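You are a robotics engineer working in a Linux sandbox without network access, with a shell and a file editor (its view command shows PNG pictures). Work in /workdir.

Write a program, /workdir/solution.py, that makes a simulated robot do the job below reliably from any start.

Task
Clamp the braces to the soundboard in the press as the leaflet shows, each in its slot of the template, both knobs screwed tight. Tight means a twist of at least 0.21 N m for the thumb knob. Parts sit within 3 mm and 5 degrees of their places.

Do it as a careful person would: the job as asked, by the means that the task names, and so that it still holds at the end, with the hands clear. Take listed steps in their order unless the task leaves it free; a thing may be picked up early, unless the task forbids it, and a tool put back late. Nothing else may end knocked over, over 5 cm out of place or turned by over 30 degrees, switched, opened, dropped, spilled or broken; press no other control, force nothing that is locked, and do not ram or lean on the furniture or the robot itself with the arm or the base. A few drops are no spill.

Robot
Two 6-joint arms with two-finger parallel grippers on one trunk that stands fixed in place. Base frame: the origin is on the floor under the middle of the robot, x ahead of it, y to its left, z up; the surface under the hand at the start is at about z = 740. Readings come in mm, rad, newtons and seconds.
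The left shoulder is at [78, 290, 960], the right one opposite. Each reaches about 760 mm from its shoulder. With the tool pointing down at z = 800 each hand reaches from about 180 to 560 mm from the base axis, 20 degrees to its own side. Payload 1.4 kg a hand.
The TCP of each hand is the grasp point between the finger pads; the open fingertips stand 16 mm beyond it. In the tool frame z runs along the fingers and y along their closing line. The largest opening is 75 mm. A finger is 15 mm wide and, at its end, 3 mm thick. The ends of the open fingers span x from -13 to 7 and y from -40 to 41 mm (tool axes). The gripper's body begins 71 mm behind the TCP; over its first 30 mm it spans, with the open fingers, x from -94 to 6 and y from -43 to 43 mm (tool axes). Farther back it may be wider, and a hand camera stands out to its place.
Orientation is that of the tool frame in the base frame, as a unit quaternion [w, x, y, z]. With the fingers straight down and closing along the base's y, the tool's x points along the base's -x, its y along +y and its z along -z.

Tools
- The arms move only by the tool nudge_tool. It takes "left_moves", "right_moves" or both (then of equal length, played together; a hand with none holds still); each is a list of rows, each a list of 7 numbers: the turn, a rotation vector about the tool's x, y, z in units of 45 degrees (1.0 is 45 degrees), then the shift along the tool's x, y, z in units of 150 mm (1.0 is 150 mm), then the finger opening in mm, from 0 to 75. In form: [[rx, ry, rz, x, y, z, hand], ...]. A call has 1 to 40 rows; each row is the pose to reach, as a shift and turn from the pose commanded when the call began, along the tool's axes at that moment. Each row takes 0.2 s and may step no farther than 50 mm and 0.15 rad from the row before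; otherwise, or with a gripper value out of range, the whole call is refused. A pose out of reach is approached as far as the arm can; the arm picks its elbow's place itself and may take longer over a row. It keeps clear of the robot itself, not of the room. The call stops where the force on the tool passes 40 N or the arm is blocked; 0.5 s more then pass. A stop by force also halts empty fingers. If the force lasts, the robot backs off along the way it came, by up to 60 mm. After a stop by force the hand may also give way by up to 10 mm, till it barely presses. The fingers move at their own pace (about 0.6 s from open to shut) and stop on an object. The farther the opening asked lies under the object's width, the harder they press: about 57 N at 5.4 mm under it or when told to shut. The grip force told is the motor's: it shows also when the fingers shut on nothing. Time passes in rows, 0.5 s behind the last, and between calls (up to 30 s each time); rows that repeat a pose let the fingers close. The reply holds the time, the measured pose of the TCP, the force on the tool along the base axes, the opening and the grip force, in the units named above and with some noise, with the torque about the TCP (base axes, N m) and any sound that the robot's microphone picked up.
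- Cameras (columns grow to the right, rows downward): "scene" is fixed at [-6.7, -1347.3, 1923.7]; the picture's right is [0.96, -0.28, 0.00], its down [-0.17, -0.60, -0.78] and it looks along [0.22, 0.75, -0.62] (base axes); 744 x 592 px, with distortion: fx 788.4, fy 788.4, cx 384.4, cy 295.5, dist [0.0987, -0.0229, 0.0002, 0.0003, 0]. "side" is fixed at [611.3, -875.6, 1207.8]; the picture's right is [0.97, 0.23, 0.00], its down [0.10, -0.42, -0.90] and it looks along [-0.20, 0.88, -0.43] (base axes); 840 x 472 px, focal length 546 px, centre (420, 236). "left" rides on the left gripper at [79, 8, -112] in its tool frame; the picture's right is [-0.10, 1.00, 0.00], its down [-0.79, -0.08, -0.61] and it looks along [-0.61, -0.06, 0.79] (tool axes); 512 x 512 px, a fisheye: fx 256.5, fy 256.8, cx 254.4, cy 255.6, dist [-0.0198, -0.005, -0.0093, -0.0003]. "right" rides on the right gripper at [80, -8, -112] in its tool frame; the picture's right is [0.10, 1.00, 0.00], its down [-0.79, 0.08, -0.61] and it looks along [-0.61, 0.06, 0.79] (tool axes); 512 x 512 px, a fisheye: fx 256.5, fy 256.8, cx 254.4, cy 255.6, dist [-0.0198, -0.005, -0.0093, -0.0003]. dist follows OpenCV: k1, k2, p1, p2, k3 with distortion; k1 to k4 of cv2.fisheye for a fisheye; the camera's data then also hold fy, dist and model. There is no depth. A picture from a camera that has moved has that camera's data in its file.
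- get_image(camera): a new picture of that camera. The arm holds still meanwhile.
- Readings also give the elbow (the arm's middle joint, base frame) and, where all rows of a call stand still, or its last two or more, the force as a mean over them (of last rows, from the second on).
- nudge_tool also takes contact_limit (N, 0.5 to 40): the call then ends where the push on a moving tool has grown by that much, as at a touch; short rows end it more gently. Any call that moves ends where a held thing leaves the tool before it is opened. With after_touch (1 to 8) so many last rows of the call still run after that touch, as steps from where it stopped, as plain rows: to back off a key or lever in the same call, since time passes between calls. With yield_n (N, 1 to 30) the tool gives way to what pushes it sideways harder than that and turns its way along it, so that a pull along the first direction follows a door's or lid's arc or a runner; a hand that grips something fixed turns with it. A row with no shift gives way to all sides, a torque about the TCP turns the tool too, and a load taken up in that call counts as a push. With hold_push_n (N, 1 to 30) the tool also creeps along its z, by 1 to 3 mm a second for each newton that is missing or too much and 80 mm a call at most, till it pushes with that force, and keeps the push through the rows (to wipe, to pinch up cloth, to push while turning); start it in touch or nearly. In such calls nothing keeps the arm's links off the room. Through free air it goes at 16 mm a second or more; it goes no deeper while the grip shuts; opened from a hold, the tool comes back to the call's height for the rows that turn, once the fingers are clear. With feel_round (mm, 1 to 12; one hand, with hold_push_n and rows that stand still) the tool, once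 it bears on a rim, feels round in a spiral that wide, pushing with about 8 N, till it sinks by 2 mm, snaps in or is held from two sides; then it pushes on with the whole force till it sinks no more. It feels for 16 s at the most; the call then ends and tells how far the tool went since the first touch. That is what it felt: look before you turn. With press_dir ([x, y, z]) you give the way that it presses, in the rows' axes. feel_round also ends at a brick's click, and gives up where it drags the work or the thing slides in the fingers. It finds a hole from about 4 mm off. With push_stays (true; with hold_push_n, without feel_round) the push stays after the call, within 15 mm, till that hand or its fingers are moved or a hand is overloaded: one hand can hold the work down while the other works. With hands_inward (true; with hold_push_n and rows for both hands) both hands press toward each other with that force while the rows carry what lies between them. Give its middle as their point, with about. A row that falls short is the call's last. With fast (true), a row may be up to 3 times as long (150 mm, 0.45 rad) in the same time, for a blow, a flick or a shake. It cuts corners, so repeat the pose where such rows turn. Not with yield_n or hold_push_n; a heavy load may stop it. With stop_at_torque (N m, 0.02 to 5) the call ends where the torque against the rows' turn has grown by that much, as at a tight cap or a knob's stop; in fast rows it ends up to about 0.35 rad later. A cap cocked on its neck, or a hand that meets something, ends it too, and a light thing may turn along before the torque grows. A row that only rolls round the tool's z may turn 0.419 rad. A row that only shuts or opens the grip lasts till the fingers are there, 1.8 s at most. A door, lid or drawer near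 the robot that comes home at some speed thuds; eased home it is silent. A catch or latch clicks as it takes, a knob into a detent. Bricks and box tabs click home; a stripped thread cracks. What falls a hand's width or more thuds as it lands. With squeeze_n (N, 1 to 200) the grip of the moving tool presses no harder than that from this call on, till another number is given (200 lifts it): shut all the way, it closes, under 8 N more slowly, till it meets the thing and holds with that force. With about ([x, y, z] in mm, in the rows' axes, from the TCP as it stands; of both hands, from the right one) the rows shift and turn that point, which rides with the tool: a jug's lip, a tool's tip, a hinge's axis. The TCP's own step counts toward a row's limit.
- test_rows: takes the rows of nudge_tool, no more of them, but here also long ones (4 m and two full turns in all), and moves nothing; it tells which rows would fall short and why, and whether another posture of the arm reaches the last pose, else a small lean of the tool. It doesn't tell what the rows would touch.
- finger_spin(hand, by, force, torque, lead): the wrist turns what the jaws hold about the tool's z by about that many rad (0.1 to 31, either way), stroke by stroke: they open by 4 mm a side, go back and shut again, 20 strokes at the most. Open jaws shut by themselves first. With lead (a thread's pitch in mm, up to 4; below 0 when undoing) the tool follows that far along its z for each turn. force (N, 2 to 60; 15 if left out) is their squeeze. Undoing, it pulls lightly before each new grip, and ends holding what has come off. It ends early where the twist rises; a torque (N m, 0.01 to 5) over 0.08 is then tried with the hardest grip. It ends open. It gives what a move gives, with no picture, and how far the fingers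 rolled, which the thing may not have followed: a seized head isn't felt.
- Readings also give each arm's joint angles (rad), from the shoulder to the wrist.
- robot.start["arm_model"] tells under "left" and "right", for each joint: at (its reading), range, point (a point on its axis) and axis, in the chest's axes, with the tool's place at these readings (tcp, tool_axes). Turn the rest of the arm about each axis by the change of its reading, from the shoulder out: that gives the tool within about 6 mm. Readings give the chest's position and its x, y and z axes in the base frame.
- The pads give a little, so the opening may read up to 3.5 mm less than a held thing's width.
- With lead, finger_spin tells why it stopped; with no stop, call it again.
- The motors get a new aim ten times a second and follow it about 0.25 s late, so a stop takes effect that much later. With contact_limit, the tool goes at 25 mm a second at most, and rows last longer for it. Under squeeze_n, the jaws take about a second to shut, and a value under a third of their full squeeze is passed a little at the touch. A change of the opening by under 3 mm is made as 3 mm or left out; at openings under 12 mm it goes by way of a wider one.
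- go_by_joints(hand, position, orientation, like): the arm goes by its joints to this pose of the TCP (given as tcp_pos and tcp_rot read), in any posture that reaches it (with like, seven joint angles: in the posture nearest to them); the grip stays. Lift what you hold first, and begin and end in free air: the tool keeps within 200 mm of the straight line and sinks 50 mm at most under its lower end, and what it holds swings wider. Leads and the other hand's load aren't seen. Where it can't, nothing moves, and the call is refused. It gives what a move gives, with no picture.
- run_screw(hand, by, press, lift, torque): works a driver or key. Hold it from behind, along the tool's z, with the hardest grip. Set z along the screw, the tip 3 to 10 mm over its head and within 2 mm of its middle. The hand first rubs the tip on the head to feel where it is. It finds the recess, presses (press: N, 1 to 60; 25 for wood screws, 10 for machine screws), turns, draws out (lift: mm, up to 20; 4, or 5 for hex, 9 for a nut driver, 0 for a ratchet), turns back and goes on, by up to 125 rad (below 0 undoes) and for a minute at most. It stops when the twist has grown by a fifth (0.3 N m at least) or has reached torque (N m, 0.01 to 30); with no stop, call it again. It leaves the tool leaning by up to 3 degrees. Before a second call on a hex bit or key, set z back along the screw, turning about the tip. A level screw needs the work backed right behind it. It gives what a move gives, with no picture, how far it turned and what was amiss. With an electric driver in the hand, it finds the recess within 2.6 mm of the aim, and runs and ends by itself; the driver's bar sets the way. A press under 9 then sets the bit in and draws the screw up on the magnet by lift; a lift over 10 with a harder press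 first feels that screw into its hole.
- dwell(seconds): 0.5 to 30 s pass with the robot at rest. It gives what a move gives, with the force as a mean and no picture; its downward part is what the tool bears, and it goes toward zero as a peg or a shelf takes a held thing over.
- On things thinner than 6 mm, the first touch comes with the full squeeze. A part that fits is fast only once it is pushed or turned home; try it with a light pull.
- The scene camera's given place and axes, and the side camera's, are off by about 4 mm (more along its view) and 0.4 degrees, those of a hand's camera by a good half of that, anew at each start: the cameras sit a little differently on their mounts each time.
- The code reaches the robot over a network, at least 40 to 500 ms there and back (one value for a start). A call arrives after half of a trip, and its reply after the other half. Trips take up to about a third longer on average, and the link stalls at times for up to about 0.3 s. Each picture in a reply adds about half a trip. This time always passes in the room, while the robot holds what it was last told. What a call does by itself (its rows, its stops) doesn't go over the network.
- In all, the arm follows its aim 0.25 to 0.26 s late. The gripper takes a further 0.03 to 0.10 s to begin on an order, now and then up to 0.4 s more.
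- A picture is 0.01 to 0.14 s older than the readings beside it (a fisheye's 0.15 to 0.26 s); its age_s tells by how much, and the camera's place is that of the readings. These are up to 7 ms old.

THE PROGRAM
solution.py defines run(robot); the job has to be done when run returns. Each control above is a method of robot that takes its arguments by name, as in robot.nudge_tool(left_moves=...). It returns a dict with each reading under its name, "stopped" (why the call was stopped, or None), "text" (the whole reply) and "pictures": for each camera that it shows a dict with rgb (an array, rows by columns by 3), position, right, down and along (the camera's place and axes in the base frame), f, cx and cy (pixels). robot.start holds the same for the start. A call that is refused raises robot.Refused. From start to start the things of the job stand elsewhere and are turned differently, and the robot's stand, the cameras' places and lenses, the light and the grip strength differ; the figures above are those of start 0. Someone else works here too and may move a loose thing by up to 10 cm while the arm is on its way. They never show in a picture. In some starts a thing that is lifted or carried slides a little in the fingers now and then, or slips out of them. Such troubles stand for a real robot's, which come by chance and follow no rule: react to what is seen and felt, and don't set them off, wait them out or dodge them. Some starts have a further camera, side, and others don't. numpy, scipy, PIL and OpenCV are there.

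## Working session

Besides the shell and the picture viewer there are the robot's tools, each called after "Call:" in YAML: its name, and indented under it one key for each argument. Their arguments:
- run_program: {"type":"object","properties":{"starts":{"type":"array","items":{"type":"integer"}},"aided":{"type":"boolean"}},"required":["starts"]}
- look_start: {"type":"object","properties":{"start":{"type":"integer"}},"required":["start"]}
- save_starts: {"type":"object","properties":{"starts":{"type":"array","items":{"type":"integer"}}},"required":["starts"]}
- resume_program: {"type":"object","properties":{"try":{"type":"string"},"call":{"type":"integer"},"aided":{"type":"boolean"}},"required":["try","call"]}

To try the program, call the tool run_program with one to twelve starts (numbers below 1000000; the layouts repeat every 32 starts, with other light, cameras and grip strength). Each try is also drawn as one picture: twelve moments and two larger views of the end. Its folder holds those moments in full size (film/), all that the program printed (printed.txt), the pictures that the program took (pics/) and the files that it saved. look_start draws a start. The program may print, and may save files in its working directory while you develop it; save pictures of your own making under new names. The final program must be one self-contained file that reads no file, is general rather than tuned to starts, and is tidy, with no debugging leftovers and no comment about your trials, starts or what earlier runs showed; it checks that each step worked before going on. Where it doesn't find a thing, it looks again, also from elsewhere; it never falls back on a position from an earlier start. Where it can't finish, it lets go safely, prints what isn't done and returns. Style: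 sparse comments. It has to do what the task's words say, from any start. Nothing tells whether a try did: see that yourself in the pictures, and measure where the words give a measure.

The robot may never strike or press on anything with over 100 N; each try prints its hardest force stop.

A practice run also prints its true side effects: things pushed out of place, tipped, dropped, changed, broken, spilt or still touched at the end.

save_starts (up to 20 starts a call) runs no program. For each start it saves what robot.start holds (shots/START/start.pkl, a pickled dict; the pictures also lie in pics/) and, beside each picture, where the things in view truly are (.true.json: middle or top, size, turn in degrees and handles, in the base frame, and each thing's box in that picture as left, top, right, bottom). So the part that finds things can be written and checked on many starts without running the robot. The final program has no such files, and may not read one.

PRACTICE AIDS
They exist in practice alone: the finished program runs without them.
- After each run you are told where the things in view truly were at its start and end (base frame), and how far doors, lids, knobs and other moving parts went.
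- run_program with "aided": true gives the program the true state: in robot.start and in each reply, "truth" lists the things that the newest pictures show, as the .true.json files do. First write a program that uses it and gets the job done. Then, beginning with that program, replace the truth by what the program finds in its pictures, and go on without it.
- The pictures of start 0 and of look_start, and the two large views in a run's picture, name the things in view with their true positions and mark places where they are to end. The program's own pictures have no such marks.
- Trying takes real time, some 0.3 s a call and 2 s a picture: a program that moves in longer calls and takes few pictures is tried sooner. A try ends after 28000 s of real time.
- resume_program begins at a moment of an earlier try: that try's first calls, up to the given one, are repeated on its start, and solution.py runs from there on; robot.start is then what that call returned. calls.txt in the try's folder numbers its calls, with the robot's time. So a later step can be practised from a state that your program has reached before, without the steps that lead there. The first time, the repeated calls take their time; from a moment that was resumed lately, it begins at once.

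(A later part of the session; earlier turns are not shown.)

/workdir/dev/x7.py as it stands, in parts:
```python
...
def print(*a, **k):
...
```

```bash
cd /workdir && cat src/h_hands.py; sed -n 1,209p src/f_bench.py
```

```text
# Taking and putting

class Hands(Bench):
    """Takes things up and puts them down. A held thing's X is its pose in the tool's frame."""

    def on_press(self, X):
        return X[2, 3] > TABLE + 15 and (np.abs((inv(self.press.X) @ X)[:2, 3]) < (170, 100)).all()

    def exposed(self, shape, X):
        """The edges of a shape at X that a slot of the template does not hide."""
        if shape.name in SIZES and self.on_press(X):
            return shape.edges[apply(inv(self.press.X) @ X, shape.edges.P)[:, 2] > BOARD.top + TEMPLATE.top + 1].coloured(ANY)
        return shape.edges

    def sight(self, arm, thing):
        small, edges = thing.shape in SMALL, self.exposed(thing.shape, thing.X)
        pic = self.uncovered(arm.look(), [t for t in self.things if t is not thing and t.top() > thing.top() - 1])
        fit = fit_at(pic, edges, thing.X, on_table(1.5, 1, .3 if small else .6))
        if small and fit.share < .85:
            nearby = itertools.product((0, 10, -10), (0, 6, -6), (0, 9, -9))
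            others = [fit_at(pic, edges, thing.X @ flat(x, y, 0, yaw * DEG), on_table(1.5, 2)) for x, y, yaw in nearby]
            fit = max([fit] + [f for f in others if f.share > max(.7, fit.share + .1)], key=lambda f: f.share)
        if fit.share < .45 or fit.good < 20:
            raise Trouble(f'the {thing.shape.name} is not where it was')
        thing.X = fit.X
        return pic, fit

    def seize(self, arm, thing, grasp):
        """Comes down on a thing and shuts the fingers; tells whether they hold it."""
        goal, tip = thing.X @ grasp.A, shift(z=12)
        over = thing.X @ shift(z=thing.shape.top - grasp.low + 4) @ grasp.A
        arm.opening = grasp.opening
        arm.follow(arm.line(over), .4)
        arm.settle(over, 1.0, (.4, .4, .5, 1, 1, .3))
        arm.follow(arm.line(goal), .25)
        arm.settle(goal, 1.1, tries=3)
        for extra in (0, 1, 2.5, 4) * (arm.stretched() or grasp.sink > 0):  # far out, only the shoulder sets the height well
            high = (arm.tool() @ tip - goal @ tip)[2, 3] + grasp.sink
            if high > 2:
                arm.follow([arm.dipped(arm.q, high + extra)], .2, False)
        miss = untwist(inv(arm.tool() @ tip) @ goal @ tip)
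        arm.grip(0, squeeze_n=thing.shape.squeeze)
        if not -4.5 < arm.width - grasp.span < grasp.play:
            arm.grip(grasp.opening)
            return False
        self.forget(thing)
        arm.held, thing.grasp, thing.felt = thing, grasp, False
        thing.X = tip @ twist(miss * [0, 1, 0, 1, 0, 1]) @ inv(grasp.G @ tip)
        return True

    def take(self, arm, thing, grasp, lift=55):
        small = thing.shape in SMALL
        arm.opening = min(75.0, grasp.opening + 25 * small)
        self.travel(arm, arm.model.solve(thing.X @ shift(z=30 + small * max(10, grasp.tilt)) @ grasp.A))
        self.sight(arm, thing)
        if not self.seize(arm, thing, grasp):
            raise Trouble(f'the fingers missed the {thing.shape.name}')
        if lift:
            arm.rise(lift, .3)
        self.feel(arm, arm.look(), spread(np.array([.3, .3, .5]), .9) if small else spread(2, 1.5))

    def feel(self, arm, pic, doubt):
        """Finds how the held thing sits in the fingers, where it may have slid down; doubt is about the fingertips, in the tool's axes."""
        thing, eye, small = arm.held, arm.model.eye(), arm.held.shape in SMALL
        if not arm.holds():
            raise Trouble(f'the {thing.shape.name} slipped out of the fingers')
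        if thing.shape is CAUL:  # its handle lies flat between the pads
            doubt = doubt * np.array([.1, 1, .1, 1, .1, 1]) ** 2
        edges, doubt = thing.shape.edges.coloured(ANY), carried(doubt, inv(thing.X) @ shift(z=12))
        if small:  # too little of it shows to tell its distance
            ray = np.r_[0, 0, 0, unit((inv(thing.X) @ eye)[:3, 3])]
            across = np.eye(6) - .9 * np.outer(ray, ray)
            doubt = across @ doubt @ across
        down = -arm.tool()[2, :3] * [1, 0, 1]

        def slid(drop, swing=0):
            return Fit(pic, edges, inv(eye) @ pose(ry(swing * DEG), down * drop + 12 * UP) @ shift(z=-12) @ thing.X, doubt)

        fits = [slid(drop) for drop in (0, 2, 4, 6)]
        if not small and max(f.share for f in fits) < .8:
            fits += [slid(drop, swing) for swing in (5, -5, 10, -10, 15, -15) for drop in (0, 4)]
            fits += [Fit(pic, edges, max(fits, key=lambda f: f.share).C @ shift(x), doubt) for x in (-3.5, 3.5)]
        if not small and max(f.share for f in fits) < .6:
            wide = carried(spread(5, 3), inv(thing.X) @ shift(z=12))
            fits += [Fit(pic, edges, Fit(pic, thing.shape.edges, f.C, wide).C, doubt) for f in fits[:16:2]]
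        best = max(fits, key=lambda f: f.share)
        if not small and best.share < .45:
            raise Trouble(f'the {thing.shape.name} is not seen in the fingers')
        if best.share > (max(.72, fits[0].share + .3) if small else fits[0].share + .06):
            thing.X = eye @ best.C
        elif not (small and thing.felt):
            thing.X = eye @ fits[0].C
        thing.felt = True

    def put(self, arm, X):
        goal = X @ inv(arm.held.X)
        self.travel(arm, arm.model.solve(shift(z=14) @ goal))
        arm.settle(shift(z=7) @ goal, 1.2)
        arm.follow(arm.line(shift(z=-1) @ goal), .2, False)
        self.let_go(arm, X, 10)

    def let_go(self, arm, X, slack):
        arm.relax()
        thing, arm.held = arm.held, None
        thing.X = X
        self.things.append(thing)
        arm.grip(max(arm.width + 4, min(thing.grasp.opening, thing.grasp.span + slack)))
        arm.rise(40)

    def misfit(self, arm, entry, keys, hover):
        """How far two key points of the held thing would miss their entry when dipped by the shoulder, with the derivative."""
        P, J, turn = arm.motion(apply(arm.held.X, keys))
        error = apply(entry, keys) - P
        arc = J[:, :2, 1] / J[:, 2:, 1]
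        along, across = entry[:2, 0], entry[:2, 1]
        roll = rvec(entry[:3, :3] @ (arm.tool() @ arm.held.X)[:3, :3].T) @ entry[:3, 0]
        table = np.concatenate([(error + UP * hover)[..., None], J], 2)
        side = np.concatenate([error[:, :2, None], J[:, :2]], 2) - arc[..., None] * np.concatenate([error[:, 2:, None], J[:, 2:]], 2)
        rows = np.vstack([along @ side.mean(0), across @ side, .2 * table[:, 2].mean(0), .15 * (table[0, 2] - table[1, 2]), .12 / DEG * np.r_[roll, entry[:3, 0] @ turn]])
        rows[3:, 0] -= np.clip(rows[3:, 0], -.2, .2)
        return rows[:, 0], rows[:, 1:]

    def base_in(self, pic, base, cover=(), doubt=.5):
        """The pose of the press or of the template, as this picture has it; the uppermost plate on it helps."""
        parts = []
        for layer in [base] + [t for t in self.stack if t.shape in LANDMARKS and t is not base][-1:]:
            edges = LANDMARKS[layer.shape].moved(shift(z=layer.X[2, 3] - base.X[2, 3]))
            clear = self.uncovered(pic, [t for t in self.stack if t.top() > layer.top() + 1])
            parts.append(edges[locate(clear, edges, inv(pic.T) @ base.X)[0]])
        pic, edges = self.uncovered(pic, cover), sum(parts[1:], parts[0])
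        if cover and len(locate(pic, edges, inv(pic.T) @ base.X)[0]) < 12:  # hidden by what the hand holds
            return base.X
        fit = fit_at(pic, edges, base.X, on_table(doubt, .4 * doubt))
        if fit.share < .75:
            wide = max((fit_at(pic, edges, base.X, spread(move / 4, move)) for move in (2, 4, 8)), key=lambda f: f.share)
            fit = wide if wide.share > fit.share + .08 else fit
        if fit.share < .4:
            raise Trouble(f'the {base.shape.name} is not where it was')
        return fit.X

    def move_press(self, X):
        move = X @ inv(self.press.X)
        for thing in [self.press, *self.stack]:
            thing.X = move @ thing.X

    def track_press(self, arm):
        """Finds the press anew, with all that is on it, in case it has slid."""
        pic = self.view(arm, self.press.X[:3, 3], 330, 10)
        self.move_press(levelled(self.base_in(pic, self.press, doubt=9), self.press.X[2, 3]))

    def draw_press(self, distance):
        """Draws one end of the press towards the robot by its stud."""
        arm = self.nearer(self.press.X[:3, 3])
        stud = max(HOLES, key=lambda hole: SIDE[arm.hand] * apply(self.press.X, hole)[1])
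        grasps, strains = takeable([arm.model], pinches(stud[:2], 0, 8, 22, 14), self.press.X, self.boxes())
        if not grasps:
            raise Trouble('the press cannot be reached')
        grasp = grasps[np.argmin(strains.ravel() + [g.cost for g in grasps])]
        arm.opening = grasp.opening
        self.travel(arm, arm.model.solve(shift(z=35) @ self.press.X @ grasp.G))
        start = self.base_in(arm.look(), self.press) @ grasp.G
        arm.follow(arm.line(start), .25)
        arm.settle(start, 1.5, tries=2)
        arm.grip(0, squeeze_n=30)
        for lag in (0, 10, 20, 30):
            if start[0, 3] - arm.tool()[0, 3] < distance - 4:
                arm.follow(arm.line(shift(-distance - lag) @ start), .2, False)
        arm.relax()
        arm.grip(grasp.opening)
        self.move_press(drawn(self.press.X, arm.hand, start[0, 3] - arm.tool()[0, 3]))
        arm.rise(35)
        self.track_press(arm)

    def over(self, arm, base, doubt=.7):
        """Looks at the held thing and the thing under it; gives the latter's pose."""
        small = arm.held.shape in SMALL
        pic = self.uncovered(arm.look(), [t for t in self.stack if small and t.shape in SMALL])
        self.feel(arm, pic, spread(.2, .4) if small else spread(doubt, doubt))
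        return self.base_in(pic, base, [arm.held])

    def offsets(self, arm, seat, keys):
        """How far key points of the held thing are from where they would be on the seat, in its axes."""
        return apply(inv(seat) @ arm.tool() @ arm.held.X, keys) - keys

    def align(self, arm, base, mouth, keys):
        """Hovers so that a dip takes the held thing's key points to mouth, in the base's frame; gives the base's pose."""
        for look in range(4):
            seen = self.over(arm, base)
            if look == 3 or np.linalg.norm(self.misfit(arm, seen @ mouth, keys, 4)[0]) < .75:
                return seen
            sunk = -self.offsets(arm, seen @ mouth, keys)[:, 2].mean()
            if sunk > 2:  # it would push against the side of a stud
                arm.follow([arm.dipped(arm.q, -sunk - 5)], .2, False)
            arm.mend(lambda: self.misfit(arm, seen @ mouth, keys, 4), .45, 7)

    def onto_studs(self, arm, place):
        """Dips the held plate onto the studs' tips; gives the press's pose once both holes are on."""
        def look():
            press = self.over(arm, self.press, 1.5)
            return press, self.offsets(arm, press @ mouth, HOLES)

        mouth, aim, width = levelled(place, STUD_TOP), np.zeros(2), arm.width
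        nearer = {BOARD: min(1.1, (arm.held.grasp.tilt / 40) ** 2), TEMPLATE: .4, CAUL: 0}[arm.held.shape]  # a bright plate seems so much nearer
        self.travel(arm, arm.model.solve(self.press.X @ shift(z=9) @ mouth @ inv(arm.held.X)))
        for along, aside in np.add([(0, 0), (0, 0), (0, .8), (0, -.8), (0, 0), (2, 0), (-2, 0), (0, 1.5), (0, -1.5), (0, 0)], (0, nearer)):
            press = self.align(arm, self.press, mouth @ shift(*aim + (along, aside)), HOLES)
            arm.follow([arm.dipped(arm.q, self.offsets(arm, press @ mouth, HOLES)[:, 2].mean() + 7)], .2, False)
            press, holes = look()
            if holes[:, 2].min() > -2.5:
                aim = np.clip(aim - .5 * np.clip(holes[:, :2].mean(0) - (along, aside), -2, 2), -2, 2)
                self.rub(arm, press @ mouth, [(4, aside, 0), (-4, aside, 0)], -3)
                press, holes = look()
            if holes[:, 2].min() < -2.5 and holes[:, 2].max() > -1.7:  # one hole is on: swing about it
                on = holes[:, 2].argmin()
                turns = np.array([1, -1, 1.6, -1.6]) * DEG * np.sign(holes[1 - on, 1] * HOLES[on, 0])
                self.rub(arm, press @ mouth, [(holes[on, 0], -HOLES[on, 0] * a, a) for a in turns], holes[:, 2].mean() - 4)
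                press, holes = look()
            if holes[:, 2].max() < -1.7 and np.abs(holes[:, :2]).max() < 5:
                return press
            arm.follow([arm.dipped(arm.q, holes[:, 2].min() - 4.5)], .2, False)
            if arm.width < width - 1:
                break
        raise Trouble(f'the {arm.held.shape.name} does not go onto the studs')

    def slide_down(self, arm, place, press):
        """Lowers a plate along the studs, working it to and fro where their shanks begin, and lets it go."""
        def way(*stops):
            return [arm.model.solve(press @ shift(*stop) @ inv(arm.held.X)) for stop in stops]

        turn, z = levelled(place, 0), place[2, 3] + arm.held.grasp.proud
        press = press @ turn
        arm.follow(arm.line(press @ shift(z=SHANK_TOP - 4.5) @ inv(arm.held.X), 8), .2, False)
        for angle in (0, 0, .5, -.5, 0, 1, -1, 0, 1.5, 0):
            press = self.over(arm, self.press, 1.5) @ turn
            holes = self.offsets(arm, press, HOLES)
            caught = holes[:, 2] > SHANK_TOP - 2.2
            if not caught.any():
                break
            swing = -6.5 * rz(angle)[:2, :2] @ unit(holes[caught, :2].mean(0) + 1e-3)
            arm.follow(way(*[(*(swing * s), SHANK_TOP - 2 - k / 3) for k, s in enumerate((0, .5, 1, 0, -.5, -1, 0, .5, 1, 0))]), .2, False)
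        if z < SHANK_TOP - 8:
            arm.follow(arm.line(press @ shift(z=z) @ inv(arm.held.X), 8), .2, False)
        self.let_go(arm, self.press.X @ place, 9)

    def rub(self, arm, seat, offsets, enough):
        """Strokes the held thing to these offsets (x, y, yaw) from its seat, bearing down lightly, till it is low enough."""
        for x, y, yaw in offsets:
            now = inv(seat) @ arm.tool() @ arm.held.X
            if now[2, 3] < enough:
                return True
            stops = np.linspace([*now[:3, 3] - 2 * UP, yaw_of(now) if yaw else 0], [x, y, now[2, 3] - 4, yaw], 5)
            arm.follow([arm.model.solve(seat @ flat(*stop) @ inv(arm.held.X)) for stop in stops], .2, False)
        return (inv(seat) @ arm.tool() @ arm.held.X)[2, 3] < enough

    def sound(self, arm, base, beside):
        """Sets the held brace down beside its slot; the touch tells where its foot is in the fingers."""
        thing = arm.held
        level = self.over(arm, base) @ beside
        arm.settle(shift(z=4) @ level @ inv(thing.X), 1.2, tries=3)
        arm.follow([arm.dipped(arm.q, self.offsets(arm, level, thing.shape.ends)[:, 2].mean() + 7)], .2, False)
        height = self.offsets(arm, self.over(arm, base) @ beside, thing.shape.ends)[:, 2].min()
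        up, ray = arm.tool()[2, :3], unit(thing.X[:3, 3] - arm.model.eye()[:3, 3])
        way = ray * (ray @ up) + .5 * up
        thing.X = shift(*-height * way / (way @ up)) @ thing.X
        arm.follow([arm.dipped(arm.q, -5)], .2, False)

    def insert(self, arm, base, place, depth):
        """Works the held small part down by depth to its place in the base's frame."""
        thing, knob, askew = arm.held, arm.held.shape is KNOB, False
        mouth, aside = shift(z=depth) @ place, unit(thing.grasp.G[:3, 1] * [1, 1, 0])
        ahead = np.cross(aside, UP)
        self.travel(arm, arm.model.solve(base.X @ shift(z=9) @ mouth @ inv(thing.X)))
        for k, trial in enumerate((0, 0, .9, -.9, 1.6, -1.6)):
            if not knob and k % 2 == 0:
                self.sound(arm, base, mouth @ shift(y=6 * np.sign(apply(inv(place), (0, 60, 0))[1])))
            seat = self.align(arm, base, mouth @ shift(*aside * trial), thing.shape.ends) @ place
            arm.follow([arm.dipped(arm.q, self.offsets(arm, seat, thing.shape.ends)[:, 2].mean() - depth + 5)], .2, False)
            if self.rub(arm, seat, np.outer([-5, 4, -8, 7], ahead) + aside * trial, 4.8):
                down = self.rub(arm, seat, [4 * (a * ahead + b * aside) for a, b in ((0, 1), (0, -1), (1, 0), (-1, 0), (1, 1), (-1, -1), (0, 0))], .6)
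                x, y, z = self.offsets(arm, self.over(arm, base) @ place, thing.shape.ends).mean(0)
                if (z < 5 and np.hypot(x, y) < 3) if knob else z < 2.6:
                    return
                askew = z < 5 if knob else not down  # it does not sit in the fingers as it seems to
            arm.follow(arm.line(seat @ shift(z=depth + 5) @ inv(thing.X)), .2, False)
            if knob and self.offsets(arm, seat, thing.shape.ends)[:, 2].mean() < 4:  # the thread holds it
                return
            if askew:
                break
        raise Trouble(f'the {thing.shape.name} does not go in')

    def oversee(self, arm, base, point, far, tilt, lean, cover):
        """A picture of a point on the press, with the camera's place taken from the base that it shows."""
        pic = self.view(arm, point, far, tilt, 0, lean)
        pic.T = base.X @ inv(self.base_in(pic, base, cover)) @ pic.T
        return pic

    def proud(self, arm, thing, base, place, levels=(0,)):
        """Looks how far a thing that has been let go stands above its place; either end may have stuck at one of the levels."""
        seat, half, small, brace = base.X @ place, thing.shape.ends[0, 0], thing.shape in SMALL, thing.shape.name in SIZES
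        edges = self.exposed(thing.shape, seat).coloured(ANY)
        doubt = spread(np.array([1, .7 / half / DEG, .4]), np.array([.5, .5, .6 if brace else 1.2]))
        starts = [seat @ pose(ry((b - a) / 2 / half), (0, 0, (a + b) / 2)) for a, b in itertools.product(levels, repeat=2)]
        for tilt, lean in ((20, 0), (30, 12), (15, -12)):
            pic = self.oversee(arm, base, seat[:3, 3] + 7 * UP, 215 if small else 280, tilt, lean, [thing])
            pic = self.uncovered(pic, [t for t in self.stack if brace and t.shape in SMALL])
            fits = [Fit(pic, edges, inv(pic.T) @ X, doubt) for X in starts]
            fit = max(fits, key=lambda f: f.good * f.share * (1.2 if f is fits[0] else 1))
            if fit.share > (.78 if brace else .55):
                thing.X = pic.T @ fit.C
                return apply(inv(seat) @ thing.X, thing.shape.ends)[:, 2].max()
        raise Trouble(f'the {thing.shape.name} is not at its place')

    def turn_knob(self, arm, seat, grasp, start, end, step, idle):
        """One stroke of the hand about a stud; gives the highest twist. idle collects the twists of a knob that runs freely."""
        def arc(a, b):
            return [arm.model.solve(flat(*seat, h) @ grasp.G) for h in np.linspace(a, b, 2 + int(abs(b - a) / (14.5 * DEG)))[1:]]

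        heading, most = start, 0.0
        while heading > end + 1e-3 and most < TIGHT:
            goal = max(end, heading - (step if most < .1 else 4 * DEG))
            aims = arm.leading(arc(heading, goal))[0]
            arm.send(aims[:1] + aims[1::2] + aims[-1:] * 3)
            heading, reading = goal, arm.twist_about(seat)
            most = max(most, reading - np.median(idle))
            if most < .1:
                idle.append(reading)
        arm.relax()
        arm.grip(grasp.opening)
        if most < TIGHT:
            aims = arm.leading(arc(heading, start))[0]
            arm.send(aims[:1] + aims[1::2] + aims[-1:])
        return most


# The bench

class Thing:
    def __init__(self, shape, X, trust=1.0):
        self.shape, self.X, self.origin, self.trust = shape, X, X, trust

    def top(self):
        return self.X[2, 3] + self.shape.top

    def boxes(self):
        B = self.shape.boxes
        centres = apply(self.X, np.c_[B[:, :2], B[:, 4]])
        return np.c_[centres[:, :2], np.full(len(B), yaw_of(self.X)), B[:, 2:4], centres[:, 2]]


MAP_X, MAP_Y = np.arange(200, 900, 4.0), np.arange(-700, 700, 4.0)
PLINTH = np.array([[0, 0, 0, 183, 438, 890], [60, 300, 0, 75, 75, 1050], [60, -300, 0, 75, 75, 1050]])


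def clearance(points, boxes, floor=TABLE):
    """The least distance of points from the floor and from upright boxes (x, y, yaw, half length, half width, top)."""
    d = points[:, None, :2] - boxes[:, :2]
    c, s = np.cos(boxes[:, 2]), np.sin(boxes[:, 2])
    outside = np.stack([np.abs(d[..., 0] * c + d[..., 1] * s) - boxes[:, 3], np.abs(d[..., 1] * c - d[..., 0] * s) - boxes[:, 4], points[:, 2:] - boxes[:, 5]])
    gap = np.linalg.norm(np.maximum(outside, 0), axis=0) + np.minimum(outside.max(0), 0)
    return min(gap.min(initial=1e3), points[:, 2].min() - floor)


def hand_points(opening):
    return np.vstack(finger_lumps(opening) + BODY + [CAMERA])


def bearing(hand, point):
    return np.arctan2(point[1] - SHOULDER[hand][1], point[0] - SHOULDER[hand][0])


class Bench:
    """What is known of the table, and how the arms get about and look at it."""

    def __init__(self, robot):
        self.arms = {hand: Arm(robot, hand) for hand in SIDE}
        self.things, self.stack, self.views, self.rests, self.press, self.busy = [], [], [], {}, None, None
        self.models = [arm.model for arm in self.arms.values()]
        self.mat = np.zeros((len(MAP_Y), len(MAP_X)), bool)

    def boxes(self, but=()):
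        return np.vstack([PLINTH] + [t.boxes() for t in self.things if t not in but])

    def leaflet(self):
        """Boxes round the upper and the lower half of the leaflet, which leans back behind the press."""
        x, y = self.press.X[:2, 3] if self.press else (485, 0)
        free = MAP_Y[self.mat[:, np.abs(MAP_X - x - 215).argmin()]] - y
        right, left = free[free < -90].max(initial=-305), free[free > 90].min(initial=305)
        return np.array([[x + ahead, y + (left + right) / 2, 0, 110, (left - right) / 2 + 35, TABLE + top] for ahead, top in ((290, 265), (225, 130))])

    def find_holder(self):
        """Notes the holder, a broad patch on the mat."""
        broad = cv2.morphologyEx(np.uint8(~self.mat), cv2.MORPH_OPEN, np.ones((13, 13), np.uint8))
        for (x, y), (w, h), angle in map(cv2.minAreaRect, cv2.findContours(broad, cv2.RETR_LIST, cv2.CHAIN_APPROX_SIMPLE)[0]):
            if 60 < max(w, h) < 85 and min(w, h) < 28 and x > 25:
                self.things.append(Thing(HOLDER, flat(MAP_X[0] + 4 * x, MAP_Y[0] + 4 * y, TABLE, (angle + 90 * (h > w)) * DEG)))

    def forget(self, *things):
        self.things = [t for t in self.things if t not in things]

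    def arm(self, hand):
        """The arm that is to work now; the other one makes room."""
        if self.busy not in (None, hand):
            self.park(self.arms[self.busy])
        self.busy = hand
        return self.arms[hand]

    def nearer(self, point):
        return self.arm('left' if point[1] > 0 else 'right')

    def park(self, arm):
        side = SIDE[arm.hand]
        self.travel(arm, arm.model.solve(pose(pointing(side * 45 * DEG), (270, side * 510, 940))))

    def travel(self, arm, q):
        """Goes to joint angles by a way that is high enough."""
        points, boxes, floor = hand_points(arm.opening), self.boxes(), TABLE + (35 if self.press else 80)
        if arm.held:
            points = np.vstack([points, apply(arm.held.X, arm.held.shape.points)])
        if arm.held and arm.held.shape is CAUL:
            boxes = np.vstack([boxes, self.leaflet()])

        def above(q, lift):
            return arm.model.solve(shift(z=lift) @ arm.model.tool(q)) if lift else q

        def room(q):
            return clearance(apply(arm.model.tool(q), points), boxes, floor)

        ends = [next((above(end, lift) for lift in range(0, 160, 10) if room(above(end, lift)) > 22), end) for end in (arm.q, q)]
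        for lift in range(0, 290 if arm.held else 150, 20):
            a, b = above(ends[0], lift), above(ends[1], lift)
            if min(room(between) for between in np.linspace(a, b, 3 + int(np.abs(a - b).max() / .08))) > 18:
                break
        path, last = [], arm.q
        for q in (ends[0], a, b, ends[1], q):
            if np.abs(q - last).max() > 1e-4:
                way = np.sign(q - last) * (np.abs(q - last) > .5 * DEG)
                path.append(arm.led(q, way))
                last = q
        arm.send(path + path[-1:] * 2 + [arm.led(last)])

    def view(self, arm, point, far, tilt, turn=0.0, lean=0.0):
        """Takes a picture of a point from that far off; angles in degrees from the arm's own direction."""
        shunned = np.vstack([PLINTH, self.leaflet()[0]])

        def flaw(T):
            q, spare = joints(arm.hand, T)
            return max(0, 10 - spare) + max(0, q[3] - Q_MAX[3]) / DEG + max(0, 25 - clearance(apply(T, hand_points(75)), shunned))

        turns = [pointing(bearing(arm.hand, point), angle * DEG, lean * DEG) @ rz(-turn * DEG) for angle in [*np.arange(tilt, 50, 5), -10, -20]]
        poses = [pose(R, point - R @ (MOUNT[arm.hand][:3, 3] + far * np.array([-.17, 0, .985]))) for R in turns]
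        arm.opening = 75.0
        self.travel(arm, arm.model.solve(min(poses, key=flaw)))
        return arm.look()

    def glance(self, point, far=290.0, turn=0.0):
        return self.view(self.nearer(point), np.r_[point[:2], TABLE + 8], far, 0, turn)

    def learn(self, pic, fit, z=None):
        self.views.append((pic.hand, pic.q, fit, z))
        self.press.X = calibrate({hand: arm.model for hand, arm in self.arms.items()}, self.views, self.press.X)
        self.arms[pic.hand].place_camera(pic)
        fit.X = pic.T @ fit.C

    def find(self, arm, shape, z, cue, places):
        for place in places:
            pic = self.view(arm, np.array([*place, z]), 350, 10)
            fit = search(pic, shape, z, cue)
            if fit:
                return pic, fit
        raise Trouble(f'the {shape.name} is not to be seen')

    def find_press(self):
        """Finds the press, and calibrates both arms on views of it."""
        for arm in self.arms.values():
            arm.anchor()
            self.park(arm)
        for hand, side in SIDE.items():
            arm = self.arm(hand)
            places = [(x, y * side) for y in (30, 200, -130) for x in (520, 400, 620)]
            pic, fit = self.find(arm, PRESS, TABLE + 24, wooden, ([self.press.X[:2, 3]] if self.press else []) + places)
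            if not self.press:
                self.press = Thing(PRESS, levelled(fit.X, TABLE + 24))
                self.things.append(self.press)
            self.learn(pic, fit)
            for far, tilt, turn, lean, y in ((270, 5, -65, 0, 0), (240, 25, -25, 18, -30), (250, 0, 0, 0, 80), (240, 30, 30, -18, 0), (270, 5, 65, 0, 30)):
                pic = self.view(arm, self.press.X[:3, 3] + [0, y * side, 0], far, tilt, turn, lean)
                fit = fit_at(pic, PRESS.edges, self.press.X, on_table(1, .3))
                if fit.share > .7 and fit.good > 150:
                    self.learn(pic, fit)

    def uncovered(self, pic, things, grow=2):
        arm = self.arms[pic.hand]
        for thing in things:
            C = inv(arm.model.eye()) @ thing.X if thing is arm.held else inv(pic.T) @ thing.X
            pic = pic.without(pic.shadow(thing.shape.lumps, C, grow))
        return pic

    def loose(self, name=None):
        return [t for t in self.things if t.shape in SMALL and t not in self.stack and name in (None, t.shape.name)]

    def scan(self, pic):
        """Notes the free mat and the small parts in a picture; gives those that it shows best so far."""
        masks = stuff(pic)
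        self.mat |= pic.without(1 - masks['mat']).ortho(shift(z=TABLE), MAP_X, MAP_Y)[1]
        pic = self.uncovered(pic, [t for t in self.things if t not in self.loose()], 3)
        found = []
        for fit in find_small(pic, masks):
            thing = Thing(fit.shape, fit.X, fit.merit - np.linalg.norm(fit.C[:3, 3]) / 2500)
            rivals = [t for t in self.loose() if apart(t.X, thing.X) < 22]
            if all(t.trust < thing.trust for t in rivals):
                self.forget(*rivals)
                self.things.append(thing)
                found.append(thing)
        return found

    def resting(self, pic, patch):
        """Level pose, length and width of a patch, followed down the line of sight till it rests on something."""
        boxes = self.boxes(self.loose())
        for z in np.arange(TABLE + 44, TABLE - 1, -1):
            X, length, width = moments(pic, cv2.findNonZero(patch), z + 6)
            if sum(clearance(apply(X, [(x * length, 0, -6)]), boxes) < .5 for x in np.linspace(-.45, .45, 7)) > 1:
                break
        return levelled(X, z), length, width

    def spots(self, thing):
        """Poses where a thing could be put down: a plate on its rest or crosswise on the press, a small part on the free mat."""
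        shape, spots = thing.shape, []
        rim = lifted(resample(shape.outline, 15)[0], 0)
        if shape in self.rests:
            spots = [self.rests[shape].X @ flat(x, 0, REST.top, yaw * DEG) for x in (0, -30, -55) for yaw in (0, 20, -20)]
            spots = [X for X in spots if clearance(apply(X, rim), self.press.boxes()) > 6]
        if shape is TEMPLATE:
            spots += [self.press.X @ flat(0, 25, BOARD.top, yaw * DEG) for yaw in (-50, -70, -90)]
        if shape in SMALL:
            room, boxes = cv2.distanceTransform(self.mat.astype(np.uint8), cv2.DIST_L2, 5) * 4, self.boxes([thing])
            yaws = np.arange(-60, 61, 30) if shape is KNOB else np.arange(0, 360, 20)
            for x, y, yaw in itertools.product(MAP_X[15:110:8], MAP_Y[25:-25:8], yaws * DEG):
                P = apply(flat(x, y, TABLE + 5, yaw), rim)
                if room[tuple(((P[:, 1::-1] - (MAP_Y[0], MAP_X[0])) // 4).astype(int).T)].min() > 21 and clearance(P, boxes, 0) > 21:
                    spots.append(flat(x, y, TABLE, yaw))
        return spots
```

```bash
cd /workdir && cat mk.sh; ls dev | head -100; sed -n 470,545p runs/065_start460/calls.txt | cut -c1-200 | tr '\n' ';'
```

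```text
#!/bin/bash
# mk.sh [x7[,more]] [checkpoint]
cd /workdir; cat src/*.py > solution.py
if [ -n "$1" ]; then cat dev/hook.py >> solution.py; for f in ${1//,/ }; do cat dev/$f.py >> solution.py; done; fi
if [ -n "$2" ]; then python3 - "$2" <<'PY'
import sys,zlib,base64,pickle
d=open('runs/'+sys.argv[1],'rb').read(); print('resume at call',pickle.loads(d)[0])
open('solution.py','a').write('\nSTATE = %r\n'%base64.b64encode(zlib.compress(d)))
PY
fi
python3 -m py_compile solution.py && wc -l solution.py
python3 -m pyflakes solution.py 2>/dev/null | head
armdata.pkl
caulset.py
checkset.py
ck.py
d.py
det.py
dett.py
drops.py
e.py
ex1.py
ex2.py
ex3.py
ex4.py
explore_base.py
gt.py
heldset.py
hook.py
ins.py
kin.py
knobbase.py
lay.py
load.py
masks75.pkl
matview.py
mount.pkl
parts_ba.pkl
pfit.py
plan.py
plot.py
press_ba.pkl
rakeplan.py
reach.py
src_before_knobs
st.py
stray2.py
strayev.py
strays.py
sub.py
t286.py
t286b.py
t292.py
t296.py
t296b.py
t308.py
t346.py
t350.py
t360.py
t400.py
t401.py
t402.py
t403.py
t404.py
t405.py
t406.py
t407.py
t408.py
t409.py
t410.py
t411.py
t412.py
t413.py
t414.py
t415.py
thold.py
tknob.py
tm2.py
tm3.py
tmount.py
topview.py
tr.sh
tscan.py
tsight.py
tvis.py
tvis2.py
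unused.py
vis.py
x1.py
x10.py
x11.py
x13.py
x14.py
x15.py
x16.py
x17.py
x18.py
x2.py
x3.py
x4.py
x5.py
x6.py
x7.py
x8.py
x9.py
470 921.6 s nudge_tool;471 923.3 s nudge_tool;472 924.9 s nudge_tool;473 926.6 s nudge_tool;474 927.8 s nudge_tool;475 929.4 s nudge_tool;476 932.2 s nudge_tool;477 937.7 s nudge_tool;478 943.2 s nudge_tool;479 944.5 s nudge_tool;480 947.7 s nudge_tool;481 948.8 s go_by_joints;482 952.7 s nudge_tool;483 953.0 s get_image;484 955.6 s nudge_tool;485 956.0 s get_image;486 958.2 s nudge_tool;487 958.6 s get_image;488 961.2 s nudge_tool;489 961.6 s get_image;490 965.2 s nudge_tool;491 966.4 s nudge_tool;492 969.7 s nudge_tool;493 970.7 s go_by_joints;494 974.6 s nudge_tool;495 976.0 s dwell;496 976.4 s get_image;497 979.0 s nudge_tool;498 979.4 s get_image;499 981.6 s nudge_tool;500 982.0 s get_image;501 984.6 s nudge_tool;502 985.0 s get_image;503 988.5 s nudge_tool;504 989.8 s nudge_tool;505 993.0 s nudge_tool;506 994.1 s go_by_joints;507 998.0 s nudge_tool;508 999.4 s dwell;509 999.9 s get_image;510 1002.6 s nudge_tool;511 1002.9 s get_image;512 1005.2 s nudge_tool;513 1005.5 s get_image;514 1008.2 s nudge_tool;515 1008.6 s get_image;516 1012.2 s nudge_tool;517 1013.5 s nudge_tool;518 1016.7 s nudge_tool;519 1017.8 s go_by_joints;520 1021.7 s nudge_tool;521 1023.0 s dwell;522 1023.4 s get_image;523 1026.2 s nudge_tool;524 1026.5 s get_image;525 1028.7 s nudge_tool;526 1029.1 s get_image;527 1031.8 s nudge_tool;528 1032.1 s get_image;529 1035.8 s nudge_tool;530 1037.0 s nudge_tool;531 1040.3 s nudge_tool;532 1041.3 s go_by_joints;533 1045.3 s nudge_tool;534 1046.6 s dwell;535 1046.9 s get_image;536 1049.6 s nudge_tool;537 1050.0 s get_image;538 1052.2 s nudge_tool;539 1052.7 s get_image;540 1055.3 s nudge_tool;541 1055.6 s get_image;542 1059.3 s nudge_tool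;543 1060.5 s nudge_tool;544 1063.8 s nudge_tool;545 1064.9 s go_by_joints;
```

```bash
cd /workdir && cat dev/hook.py dev/x7.py | head -150; sed -n 1,188p src/a_geom.py | grep -n "Q_M\|def joints" ; sed -n '/^def joints/,/^def /p' src/a_geom.py
cat > solution.py <<'EOF'
import numpy as np
def run(robot):
    print(robot.start['text'])
    print({k: v for k, v in robot.start.items() if k not in ('pictures', 'text', 'arm_model')})
EOF
```

```text
import pickle, time, os, copy, traceback
np.set_printoptions(precision=2, suppress=True, linewidth=170)
REC = {'pics': [], 'calls': [], 'notes': []}
_look, _note = Arm.look, Arm.note
NOW = {'t': 0.0, 'call': 0, 'reply': None}


def say(*a):
    with open('log.txt', 'a') as f:
        print(f"[{NOW['t']:.0f}s c{NOW['call']} p{len(REC['pics']) - 1}]", *a, file=f)


def look_(self):
    pic = _look(self)
    REC['pics'].append(dict(hand=self.hand, q=pic.q, T=pic.T, cov=pic.cov, width=self.width, mount=self.model.mount, eye=self.model.eye(),
                            gains=self.gains, f=pic.f, c=pic.c, k=pic.k, t=NOW['t'], call=NOW['call'], fits=[], truth=NOW.get('truth')))
    pic.rec = REC['pics'][-1]
    return pic


def note_(self, reply):
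    _note(self, reply)
    NOW['t'], NOW['reply'] = reply['t'], reply
    REC['calls'].append((self.hand, reply['t'], self.q.copy(), getattr(self, 'aim', self.q).copy(), self.width, reply[self.hand + '_force'], reply[self.hand + '_ft_torque'], NOW['call'], self.model.tool(self.q)))
    for line in reply.get('text', '').split('\n'):
        if 'sound' in line or 'heard' in line:
            say(line)


Arm.look, Arm.note = look_, note_
_fit = Fit.__init__


def fit_(self, pic, E, guess, cov):
    _fit(self, pic, E, guess, cov)
    if hasattr(pic, 'rec'):
        pic.rec['fits'].append(dict(E=len(E.P), top=round(float(E.P[:, 2].max()), 1), guess=guess, cov=cov, C=self.C, good=self.good, share=self.share))


Fit.__init__ = fit_


class Counted:
    def __init__(self, robot):
        self.robot, self.start, self.Refused = robot, robot.start, robot.Refused

    def __getattr__(self, name):
        f = getattr(self.robot, name)

        def call(**kw):
            r = f(**kw)
            NOW['call'] += 1
            if 'truth' in r:
                NOW['truth'] = r['truth']
            return r
        return call


def dump():
    pickle.dump(REC, open('rec.pkl', 'wb'))


def freeze(o, memo):
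    if isinstance(o, Shape):
        return ('@shape', o.name, o.top)
    if isinstance(o, Counted):
        return ('@robot',)
    if isinstance(o, Picture):
        return ('@pic', cv2.imencode('.jpg', np.clip(o.img * .8, 0, 255).astype(np.uint8), [1, 95])[1], {k: v for k, v in o.__dict__.items() if k not in ('img', 'rec')})
    if isinstance(o, (list, tuple)):
        return type(o)(freeze(v, memo) for v in o)
    if isinstance(o, dict):
        return {freeze(k, memo): freeze(v, memo) for k, v in o.items()}
    if type(o).__name__ in globals() and hasattr(o, '__dict__'):
        if id(o) in memo:
            return ('@ref', id(o))
        memo.add(id(o))
        return ('@obj', id(o), type(o).__name__, freeze(o.__dict__, memo))
    return o


def thaw(o, memo, robot):
    if isinstance(o, tuple) and o and isinstance(o[0], str) and o[0][:1] == '@':
        if o[0] == '@shape':
            return next(s for s in [v for v in globals().values() if isinstance(v, Shape)] + [*UPRIGHT.values(), *LYING.values(), *TIPPED] if (s.name, s.top) == o[1:])
        if o[0] == '@pic':
            pic = object.__new__(Picture)
            pic.__dict__.update(o[2], img=cv2.imdecode(o[1], 1).astype(np.float32) / .8)
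            return pic
        if o[0] == '@robot':
            return robot
        if o[0] == '@ref':
            return memo[o[1]]
        memo[o[1]] = new = object.__new__(globals()[o[2]])
        new.__dict__.update(thaw(o[3], memo, robot))
        if 'mat' in new.__dict__:
            new.mat = np.pad(new.mat, ((0, 0), (0, len(MAP_X) - new.mat.shape[1])), mode='edge')
        return new
    if isinstance(o, (list, tuple)):
        return type(o)(thaw(v, memo, robot) for v in o)
    if isinstance(o, dict):
        return {thaw(k, memo, robot): thaw(v, memo, robot) for k, v in o.items()}
    return o


def checkpoint(b, name):
    pickle.dump((NOW['call'], freeze(b, set())), open(f'ck_{name}.pkl', 'wb'))



def restored(robot, cls):
    robot = Counted(robot)
    if 'STATE' not in globals():
        return cls(robot), True
    import base64, zlib
    NOW['call'], state = pickle.loads(zlib.decompress(base64.b64decode(STATE)))
    b = thaw(state, {}, robot)
    b.__class__ = cls
    for arm in b.arms.values():
        arm.__dict__.setdefault('gains', 1.0)
    return b, False


_send = Arm.send
REC['sends'] = []


def send_(self, aims, pace=1.0, **options):
    before, aim = self.q.copy(), self.aim.copy()
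    try:
        return _send(self, aims, pace, **options)
    finally:
        r = NOW['reply']
        REC['sends'].append(dict(hand=self.hand, q0=before, aim0=aim, aims=np.clip(aims, Q_MIN, Q_MAX), q=self.q.copy(), pace=pace, call=NOW['call'], t=NOW['t'],
                                 held=self.held.shape.name if self.held else None, F=r[self.hand + '_force'], M=r[self.hand + '_ft_torque'], opt=options))


Arm.send = send_


def traced(cls, name, after):
    f = getattr(cls, name)

    def g(self, *a, **k):
        c = NOW['call']
        r = f(self, *a, **k)
        after(self, r, NOW['call'] - c, *a, **k)
        return r
141:Q_MIN = np.array([-2.583, -1.536, 0.035, -1.536, 0.035, -2.059]) + .02
142:Q_MAX = np.array([3.019, 2.059, 3.054, 1.536, 3.107, 2.059]) - .02
143:Q_MIN[2] = CRANK + .2
167:def joints(hand, T):
def joints(hand, T):
    """Joint angles for tool poses (any leading axes), and the mm of stretch that the arm has left."""
    s = SIDE[hand]
    R = T[..., :3, :3]
    w = T[..., :3, 3] - R @ TOOL - SHOULDER[hand]
    a = np.arctan2(w[..., 1], w[..., 0])
    c, n = np.cos(a)[..., None], np.sin(a)[..., None]
    out, across = c * R[..., 0, :] + n * R[..., 1, :], c * R[..., 1, :] - n * R[..., 0, :]
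    pitch = np.arctan2(-out[..., 2], -R[..., 2, 2])
    roll = np.arcsin(np.clip(across[..., 2], -1, 1))
    spin = np.arctan2(-across[..., 0], across[..., 1])
    u = np.hypot(w[..., 0], w[..., 1]) - 20 + WRIST * np.sin(pitch)
    v = w[..., 2] + WRIST * np.cos(pitch)
    d = np.hypot(u, v)
    bend = np.arccos(np.clip((d * d - UPPER ** 2 - FORE ** 2) / (2 * UPPER * FORE), -1, np.cos(.2)))
    lift = np.arctan2(u, v) - np.arctan2(FORE * np.sin(bend), UPPER + FORE * np.cos(bend))
    q = [-s * a, lift, bend + CRANK, pitch + np.pi - lift - bend - CRANK, np.pi / 2 + s * roll, s * spin]
    return np.stack(q, -1), UPPER + FORE - d


def screws(points, axes):
```

Call:
resume_program:
  try: "065_start460"
  call: 490

```text
start 460: the program ran to its end; ended at 965 s after 0 calls; force stops 0; side effects: none; picture: runs/066_start460/film.png
truly, at the start (base frame, mm): spruce soundboard middle [395.0, 212.0, 765.0], turned 179.0 degrees; orange template middle [410.0, -319.0, 767.0], turned 180.0 degrees; cross brace middle [287.0, -243.0, 748.0], turned -5.0 degrees; cross brace middle [707.0, -438.0, 748.0], turned 103.0 degrees; tail block middle [509.0, -562.0, 748.0], turned -68.0 degrees; fan brace middle [416.0, -530.0, 748.0], turned 152.0 degrees; fan brace middle [261.0, -361.0, 748.0], turned -104.0 degrees; fan brace middle [561.0, -409.0, 748.0], turned -24.0 degrees; clear caul middle [314.0, -55.0, 757.0], turned -93.0 degrees; thumb knob middle [477.0, 412.0, 748.0], turned 31.0 degrees; thumb knob middle [543.0, 199.0, 748.0], turned 21.0 degrees; template rest middle [395.0, -318.0, 752.0], turned -90.0 degrees; press base middle [485.0, -60.0, 774.0], turned -90.0 degrees; soundboard rest middle [380.0, 212.0, 752.0], turned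 -91.0 degrees; brace holder middle [404.0, -452.0, 743.0], turned -90.0 degrees
truly, at the end (base frame, mm): spruce soundboard middle [485.0, -60.0, 765.0], turned -90.0 degrees; orange template middle [485.0, -60.0, 770.0], turned -90.0 degrees; cross brace middle [485.0, -50.0, 774.0], turned 0.0 degrees; cross brace middle [485.0, 28.0, 774.0], turned 0.0 degrees; tail block middle [485.0, -159.0, 774.0], turned 0.0 degrees; fan brace middle [485.0, -105.0, 774.0], turned -90.0 degrees; fan brace middle [519.0, -105.0, 774.0], turned -83.0 degrees; fan brace middle [450.0, -104.0, 774.0], turned 83.0 degrees; clear caul middle [485.0, -60.0, 799.0], turned -90.0 degrees; thumb knob middle [485.0, 71.0, 808.0], turned -10.0 degrees; thumb knob middle [250.0, -81.0, 748.0], turned -39.0 degrees; press base middle [485.0, -60.0, 774.0], turned -90.0 degrees; template rest middle [395.0, -318.0, 752.0], turned -90.0 degrees; soundboard rest middle [380.0, 212.0, 752.0], turned -90.0 degrees; brace holder middle [404.0, -452.0, 743.0], turned -90.0 degrees
t: 965.2
left_tcp_pos: [252.4, 493.8, 942.0]
left_tcp_rot: [-0.041, -0.363, 0.929, -0.051]
left_force: [0.0, 0.7, 0.3]
left_ft_torque: [-0.01, 0.04, -0.02]
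left_width: 39.4
left_gripper_force: 0.1
left_joint angles: [-0.813, 0.29, 0.0, 1.672, 1.299, 1.511, -0.072]
left_elbow: [126.0, 369.0, 1212.9]
right_tcp_pos: [244.4, -80.7, 810.2]
right_tcp_rot: [0.012, 0.799, -0.601, -0.009]
right_force: [-0.8, 0.8, 1.3]
right_ft_torque: [0.0, 0.08, -0.03]
right_width: 75.1
right_gripper_force: 0.1
right_joint angles: [0.979, 0.386, 0.0, 2.084, 0.695, 1.552, -0.873]
right_elbow: [126.9, -201.1, 1205.2]
right hand out of reach, approached as far as the arm can: row 11 (row 11: the arm would meet the robot's body; short by 6.0 mm and 0.0 rad)
right joints allow a turn about the tool's z of: [3.142, 0.0]
chest position: [0.1, -0.0, 959.9]
chest axes: [[1.0, 0.0, 0.0], [0.0, 1.0, 0.0], [0.0, 0.0, 1.0]]
{'stopped': None, 't': 965.2, 'left_tcp_pos': [252.4, 493.8, 942.0], 'left_tcp_rot': [-0.041, -0.363, 0.929, -0.051], 'left_force': [0.0, 0.7, 0.3], 'left_ft_torque': [-0.01, 0.04, -0.02], 'left_width': 39.4, 'left_gripper_force': 0.1, 'left_joint angles': [-0.813, 0.29, 0.0, 1.672, 1.299, 1.511, -0.072], 'left_elbow': [126.0, 369.0, 1212.9], 'right_tcp_pos': [244.4, -80.7, 810.2], 'right_tcp_rot': [0.012, 0.799, -0.601, -0.009], 'right_force': [-0.8, 0.8, 1.3], 'right_ft_torque': [0.0, 0.08, -0.03], 'right_width': 75.1, 'right_gripper_force': 0.1, 'right_joint angles': [0.979, 0.386, 0.0, 2.084, 0.695, 1.552, -0.873], 'right_elbow': [126.9, -201.1, 1205.2], 'right hand out of reach, approached as far as the arm can': "row 11 (row 11: the arm would meet the robot's body; short by 6.0 mm and 0.0 rad)", "right joints allow a turn about the tool's z of": [3.142, 0.0], 'chest position': [0.1, -0.0, 959.9], 'chest axes': [[1.0, 0.0, 0.0], [0.0, 1.0, 0.0], [0.0, 0.0, 1.0]]}
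```

```bash
cd /workdir && ./mk.sh
```

```text
2213 solution.py
```

```bash
cd /workdir && grep -l "out of reach" runs/0[3-6]*/log.txt runs/0[3-6]*/printed.txt 2>/dev/null | while read f; do echo $f $(grep -c "out of reach" $f); done; grep -h "out of reach" runs/0[4-6]*/log.txt | head -20; grep -n "PLINTH" src/*.py | cut -c1-200; grep -n "^BODY\|^CAMERA\|^def finger_lumps" -A3 src/*.py | cut -c1-220; cat dev/x7.py | head -120
```

```text
runs/061_start41/log.txt 1
runs/061_start47/log.txt 1
runs/061_start55/log.txt 1
runs/062_start381/log.txt 1
runs/063_start396/log.txt 1
runs/065_start460/printed.txt 10
runs/066_start460/printed.txt 2
[265s c166 p55] ## Trouble: the left arm was stopped: out of reach
[404s c251 p75] ## Trouble: the left arm was stopped: out of reach
[267s c166 p55] ## Trouble: the left arm was stopped: out of reach
[200s c117 p40] ## Trouble: the left arm was stopped: out of reach
[1198s c617 p151] ## Trouble: the right arm was stopped: out of reach
src/f_bench.py:19:PLINTH = np.array([[0, 0, 0, 183, 438, 890], [60, 300, 0, 75, 75, 1050], [60, -300, 0, 75, 75, 1050]])
src/f_bench.py:49:        return np.vstack([PLINTH] + [t.boxes() for t in self.things if t not in but])
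src/f_bench.py:111:        shunned = np.vstack([PLINTH, self.leaflet()[0]])
src/i_job.py:135:            spots = [X for X in self.spots(thing) if takeable(self.models, views[::3], X, PLINTH)[1].min(initial=9) < 1]
src/c_shapes.py:15:def finger_lumps(width):
src/c_shapes.py-16-    lumps = []
src/c_shapes.py-17-    for side in (1, -1):
src/c_shapes.py-18-        for a, b in zip(FINGER, FINGER[1:]):
--
src/c_shapes.py:25:BODY = [box_points((-94, -44, -101), (7, 44, -66), 15), box_points((-75, -30, -190), (-13, 30, -101), 30)]
src/c_shapes.py:26:CAMERA = np.vstack([apply(mount, box_points((-10, -10, -22), (10, 10, 0), 11)) for mount in MOUNT.values()])
src/c_shapes.py-27-
src/c_shapes.py-28-
src/c_shapes.py-29-def finger_edges(width):


def truth_of(name):
    return [(np.round(t['centre']).astype(int).tolist(), round(t['yaw']), round(t['tilt'])) for t in NOW.get('truth') or [] if name in t['name'] and 'rest' not in t['name']]


traced(Hands, 'proud', lambda self, r, n, arm, thing, *a: say('proud', thing.shape.name, round(r, 1), [round(f['share'], 2) for f in REC['pics'][-1]['fits']], [t for t in truth_of(thing.shape.name) if t[0][2] > 758]))
traced(Hands, 'turn_knob', lambda self, r, n, arm, seat, grasp, start, end, step, idle: say('   stroke', arm.hand, grasp.tilt, round(start / DEG), round(end / DEG), f'most {r:.2f} idle {np.median(idle):.2f} calls {n}'))
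traced(Job, "find_again", lambda self, r, n, thing, trial: say('again', thing.shape.name, untwist(thing.X), truth_of(thing.shape.name)))


def print(*a, **k):
    import builtins
    if k or a[0] != 'Trouble:':
        builtins.print(*a, **k)
    if not k:
        say('##', *a)
        if a[0] == 'Trouble:' and not isinstance(a[1], Trouble):
            say('## Error', traceback.format_exc()[-700:])


def run(robot):
    b, fresh = restored(robot, Job)
    for key, value in dict(scanned=set(), work=None, idle={}, done=0).items():
        b.__dict__.setdefault(key, value)
    for t in b.things:
        t.__dict__.setdefault('origin', t.X)
    b.done = globals().get('FIRST', b.done)
    steps = list(b.steps())[:globals().get('LAST', 99)]
    steps = [(n, (lambda *a: None) if k in globals().get('SKIP', ()) else f, a) for k, (n, f, a) in enumerate(steps)]
    t0 = time.time()
    try:
        while b.done < len(steps) and b.attempt(*steps[b.done][1:]):
            b.done += 1
            say('done', steps[b.done - 1][0], f'real {time.time() - t0:.0f}')
            checkpoint(b, str(b.done))
        b.attempt(b.withdraw)
        print('left:', [s[0] for s in steps[b.done:]][:1], f'real {time.time() - t0:.0f}')
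    except Exception:
        say(traceback.format_exc()[-900:])
        print('crash')
    finally:
        dump()


_sound = Hands.sound


def sound_(self, arm, base, beside):
    before = arm.held.X[:3, 3].copy()
    _sound(self, arm, base, beside)
    say('   sound', arm.held.X[:3, 3] - before)


Hands.sound = sound_
traced(Job, 'stand_up', lambda self, r, n, thing: say('stood', r.shape.top, truth_of(thing.shape.name)))
traced(Hands, 'put', lambda self, r, n, arm, X: say('put', untwist(X)))
_foot = foot_side


def foot_side(pic, fit, shape):
    r = _foot(pic, fit, shape)
    say('   foot', r, 'eye', inv(fit.C)[:3, 3], [round(f['share'], 2) for f in pic.rec['fits']], round(yaw_of(fit.X) / DEG), [t for t in truth_of(shape.name) if t[2] > 45])
    return r
traced(Hands, 'track_press', lambda self, r, n, arm: say('press', self.press.X[:2, 3], round(yaw_of(self.press.X) / DEG, 1), [round(f['share'], 2) for f in REC['pics'][-1]['fits']], truth_of('orange')))
traced(Hands, 'draw_press', lambda self, r, n, d: say('drew', d, n))

traced(Bench, 'resting', lambda self, r, n, pic, patch: r[1] > 18 and r[2] > 5 and say('   patch', r[0][:3, 3].round(), round(yaw_of(r[0]) / DEG), round(r[1]), round(r[2]), 'far', round(np.linalg.norm(pic.T[:3, 3] - r[0][:3, 3]))))
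traced(Hands, 'seize', lambda self, r, n, arm, thing, grasp: grasp.play > 3 and say('   SEIZE', r, round(arm.width, 1), 'tip', apply(arm.tool(), (2, 0, 14)).round(), 'low', grasp.low, 'tilt', grasp.tilt, 'open', grasp.opening, truth_of(thing.shape.name)))
```

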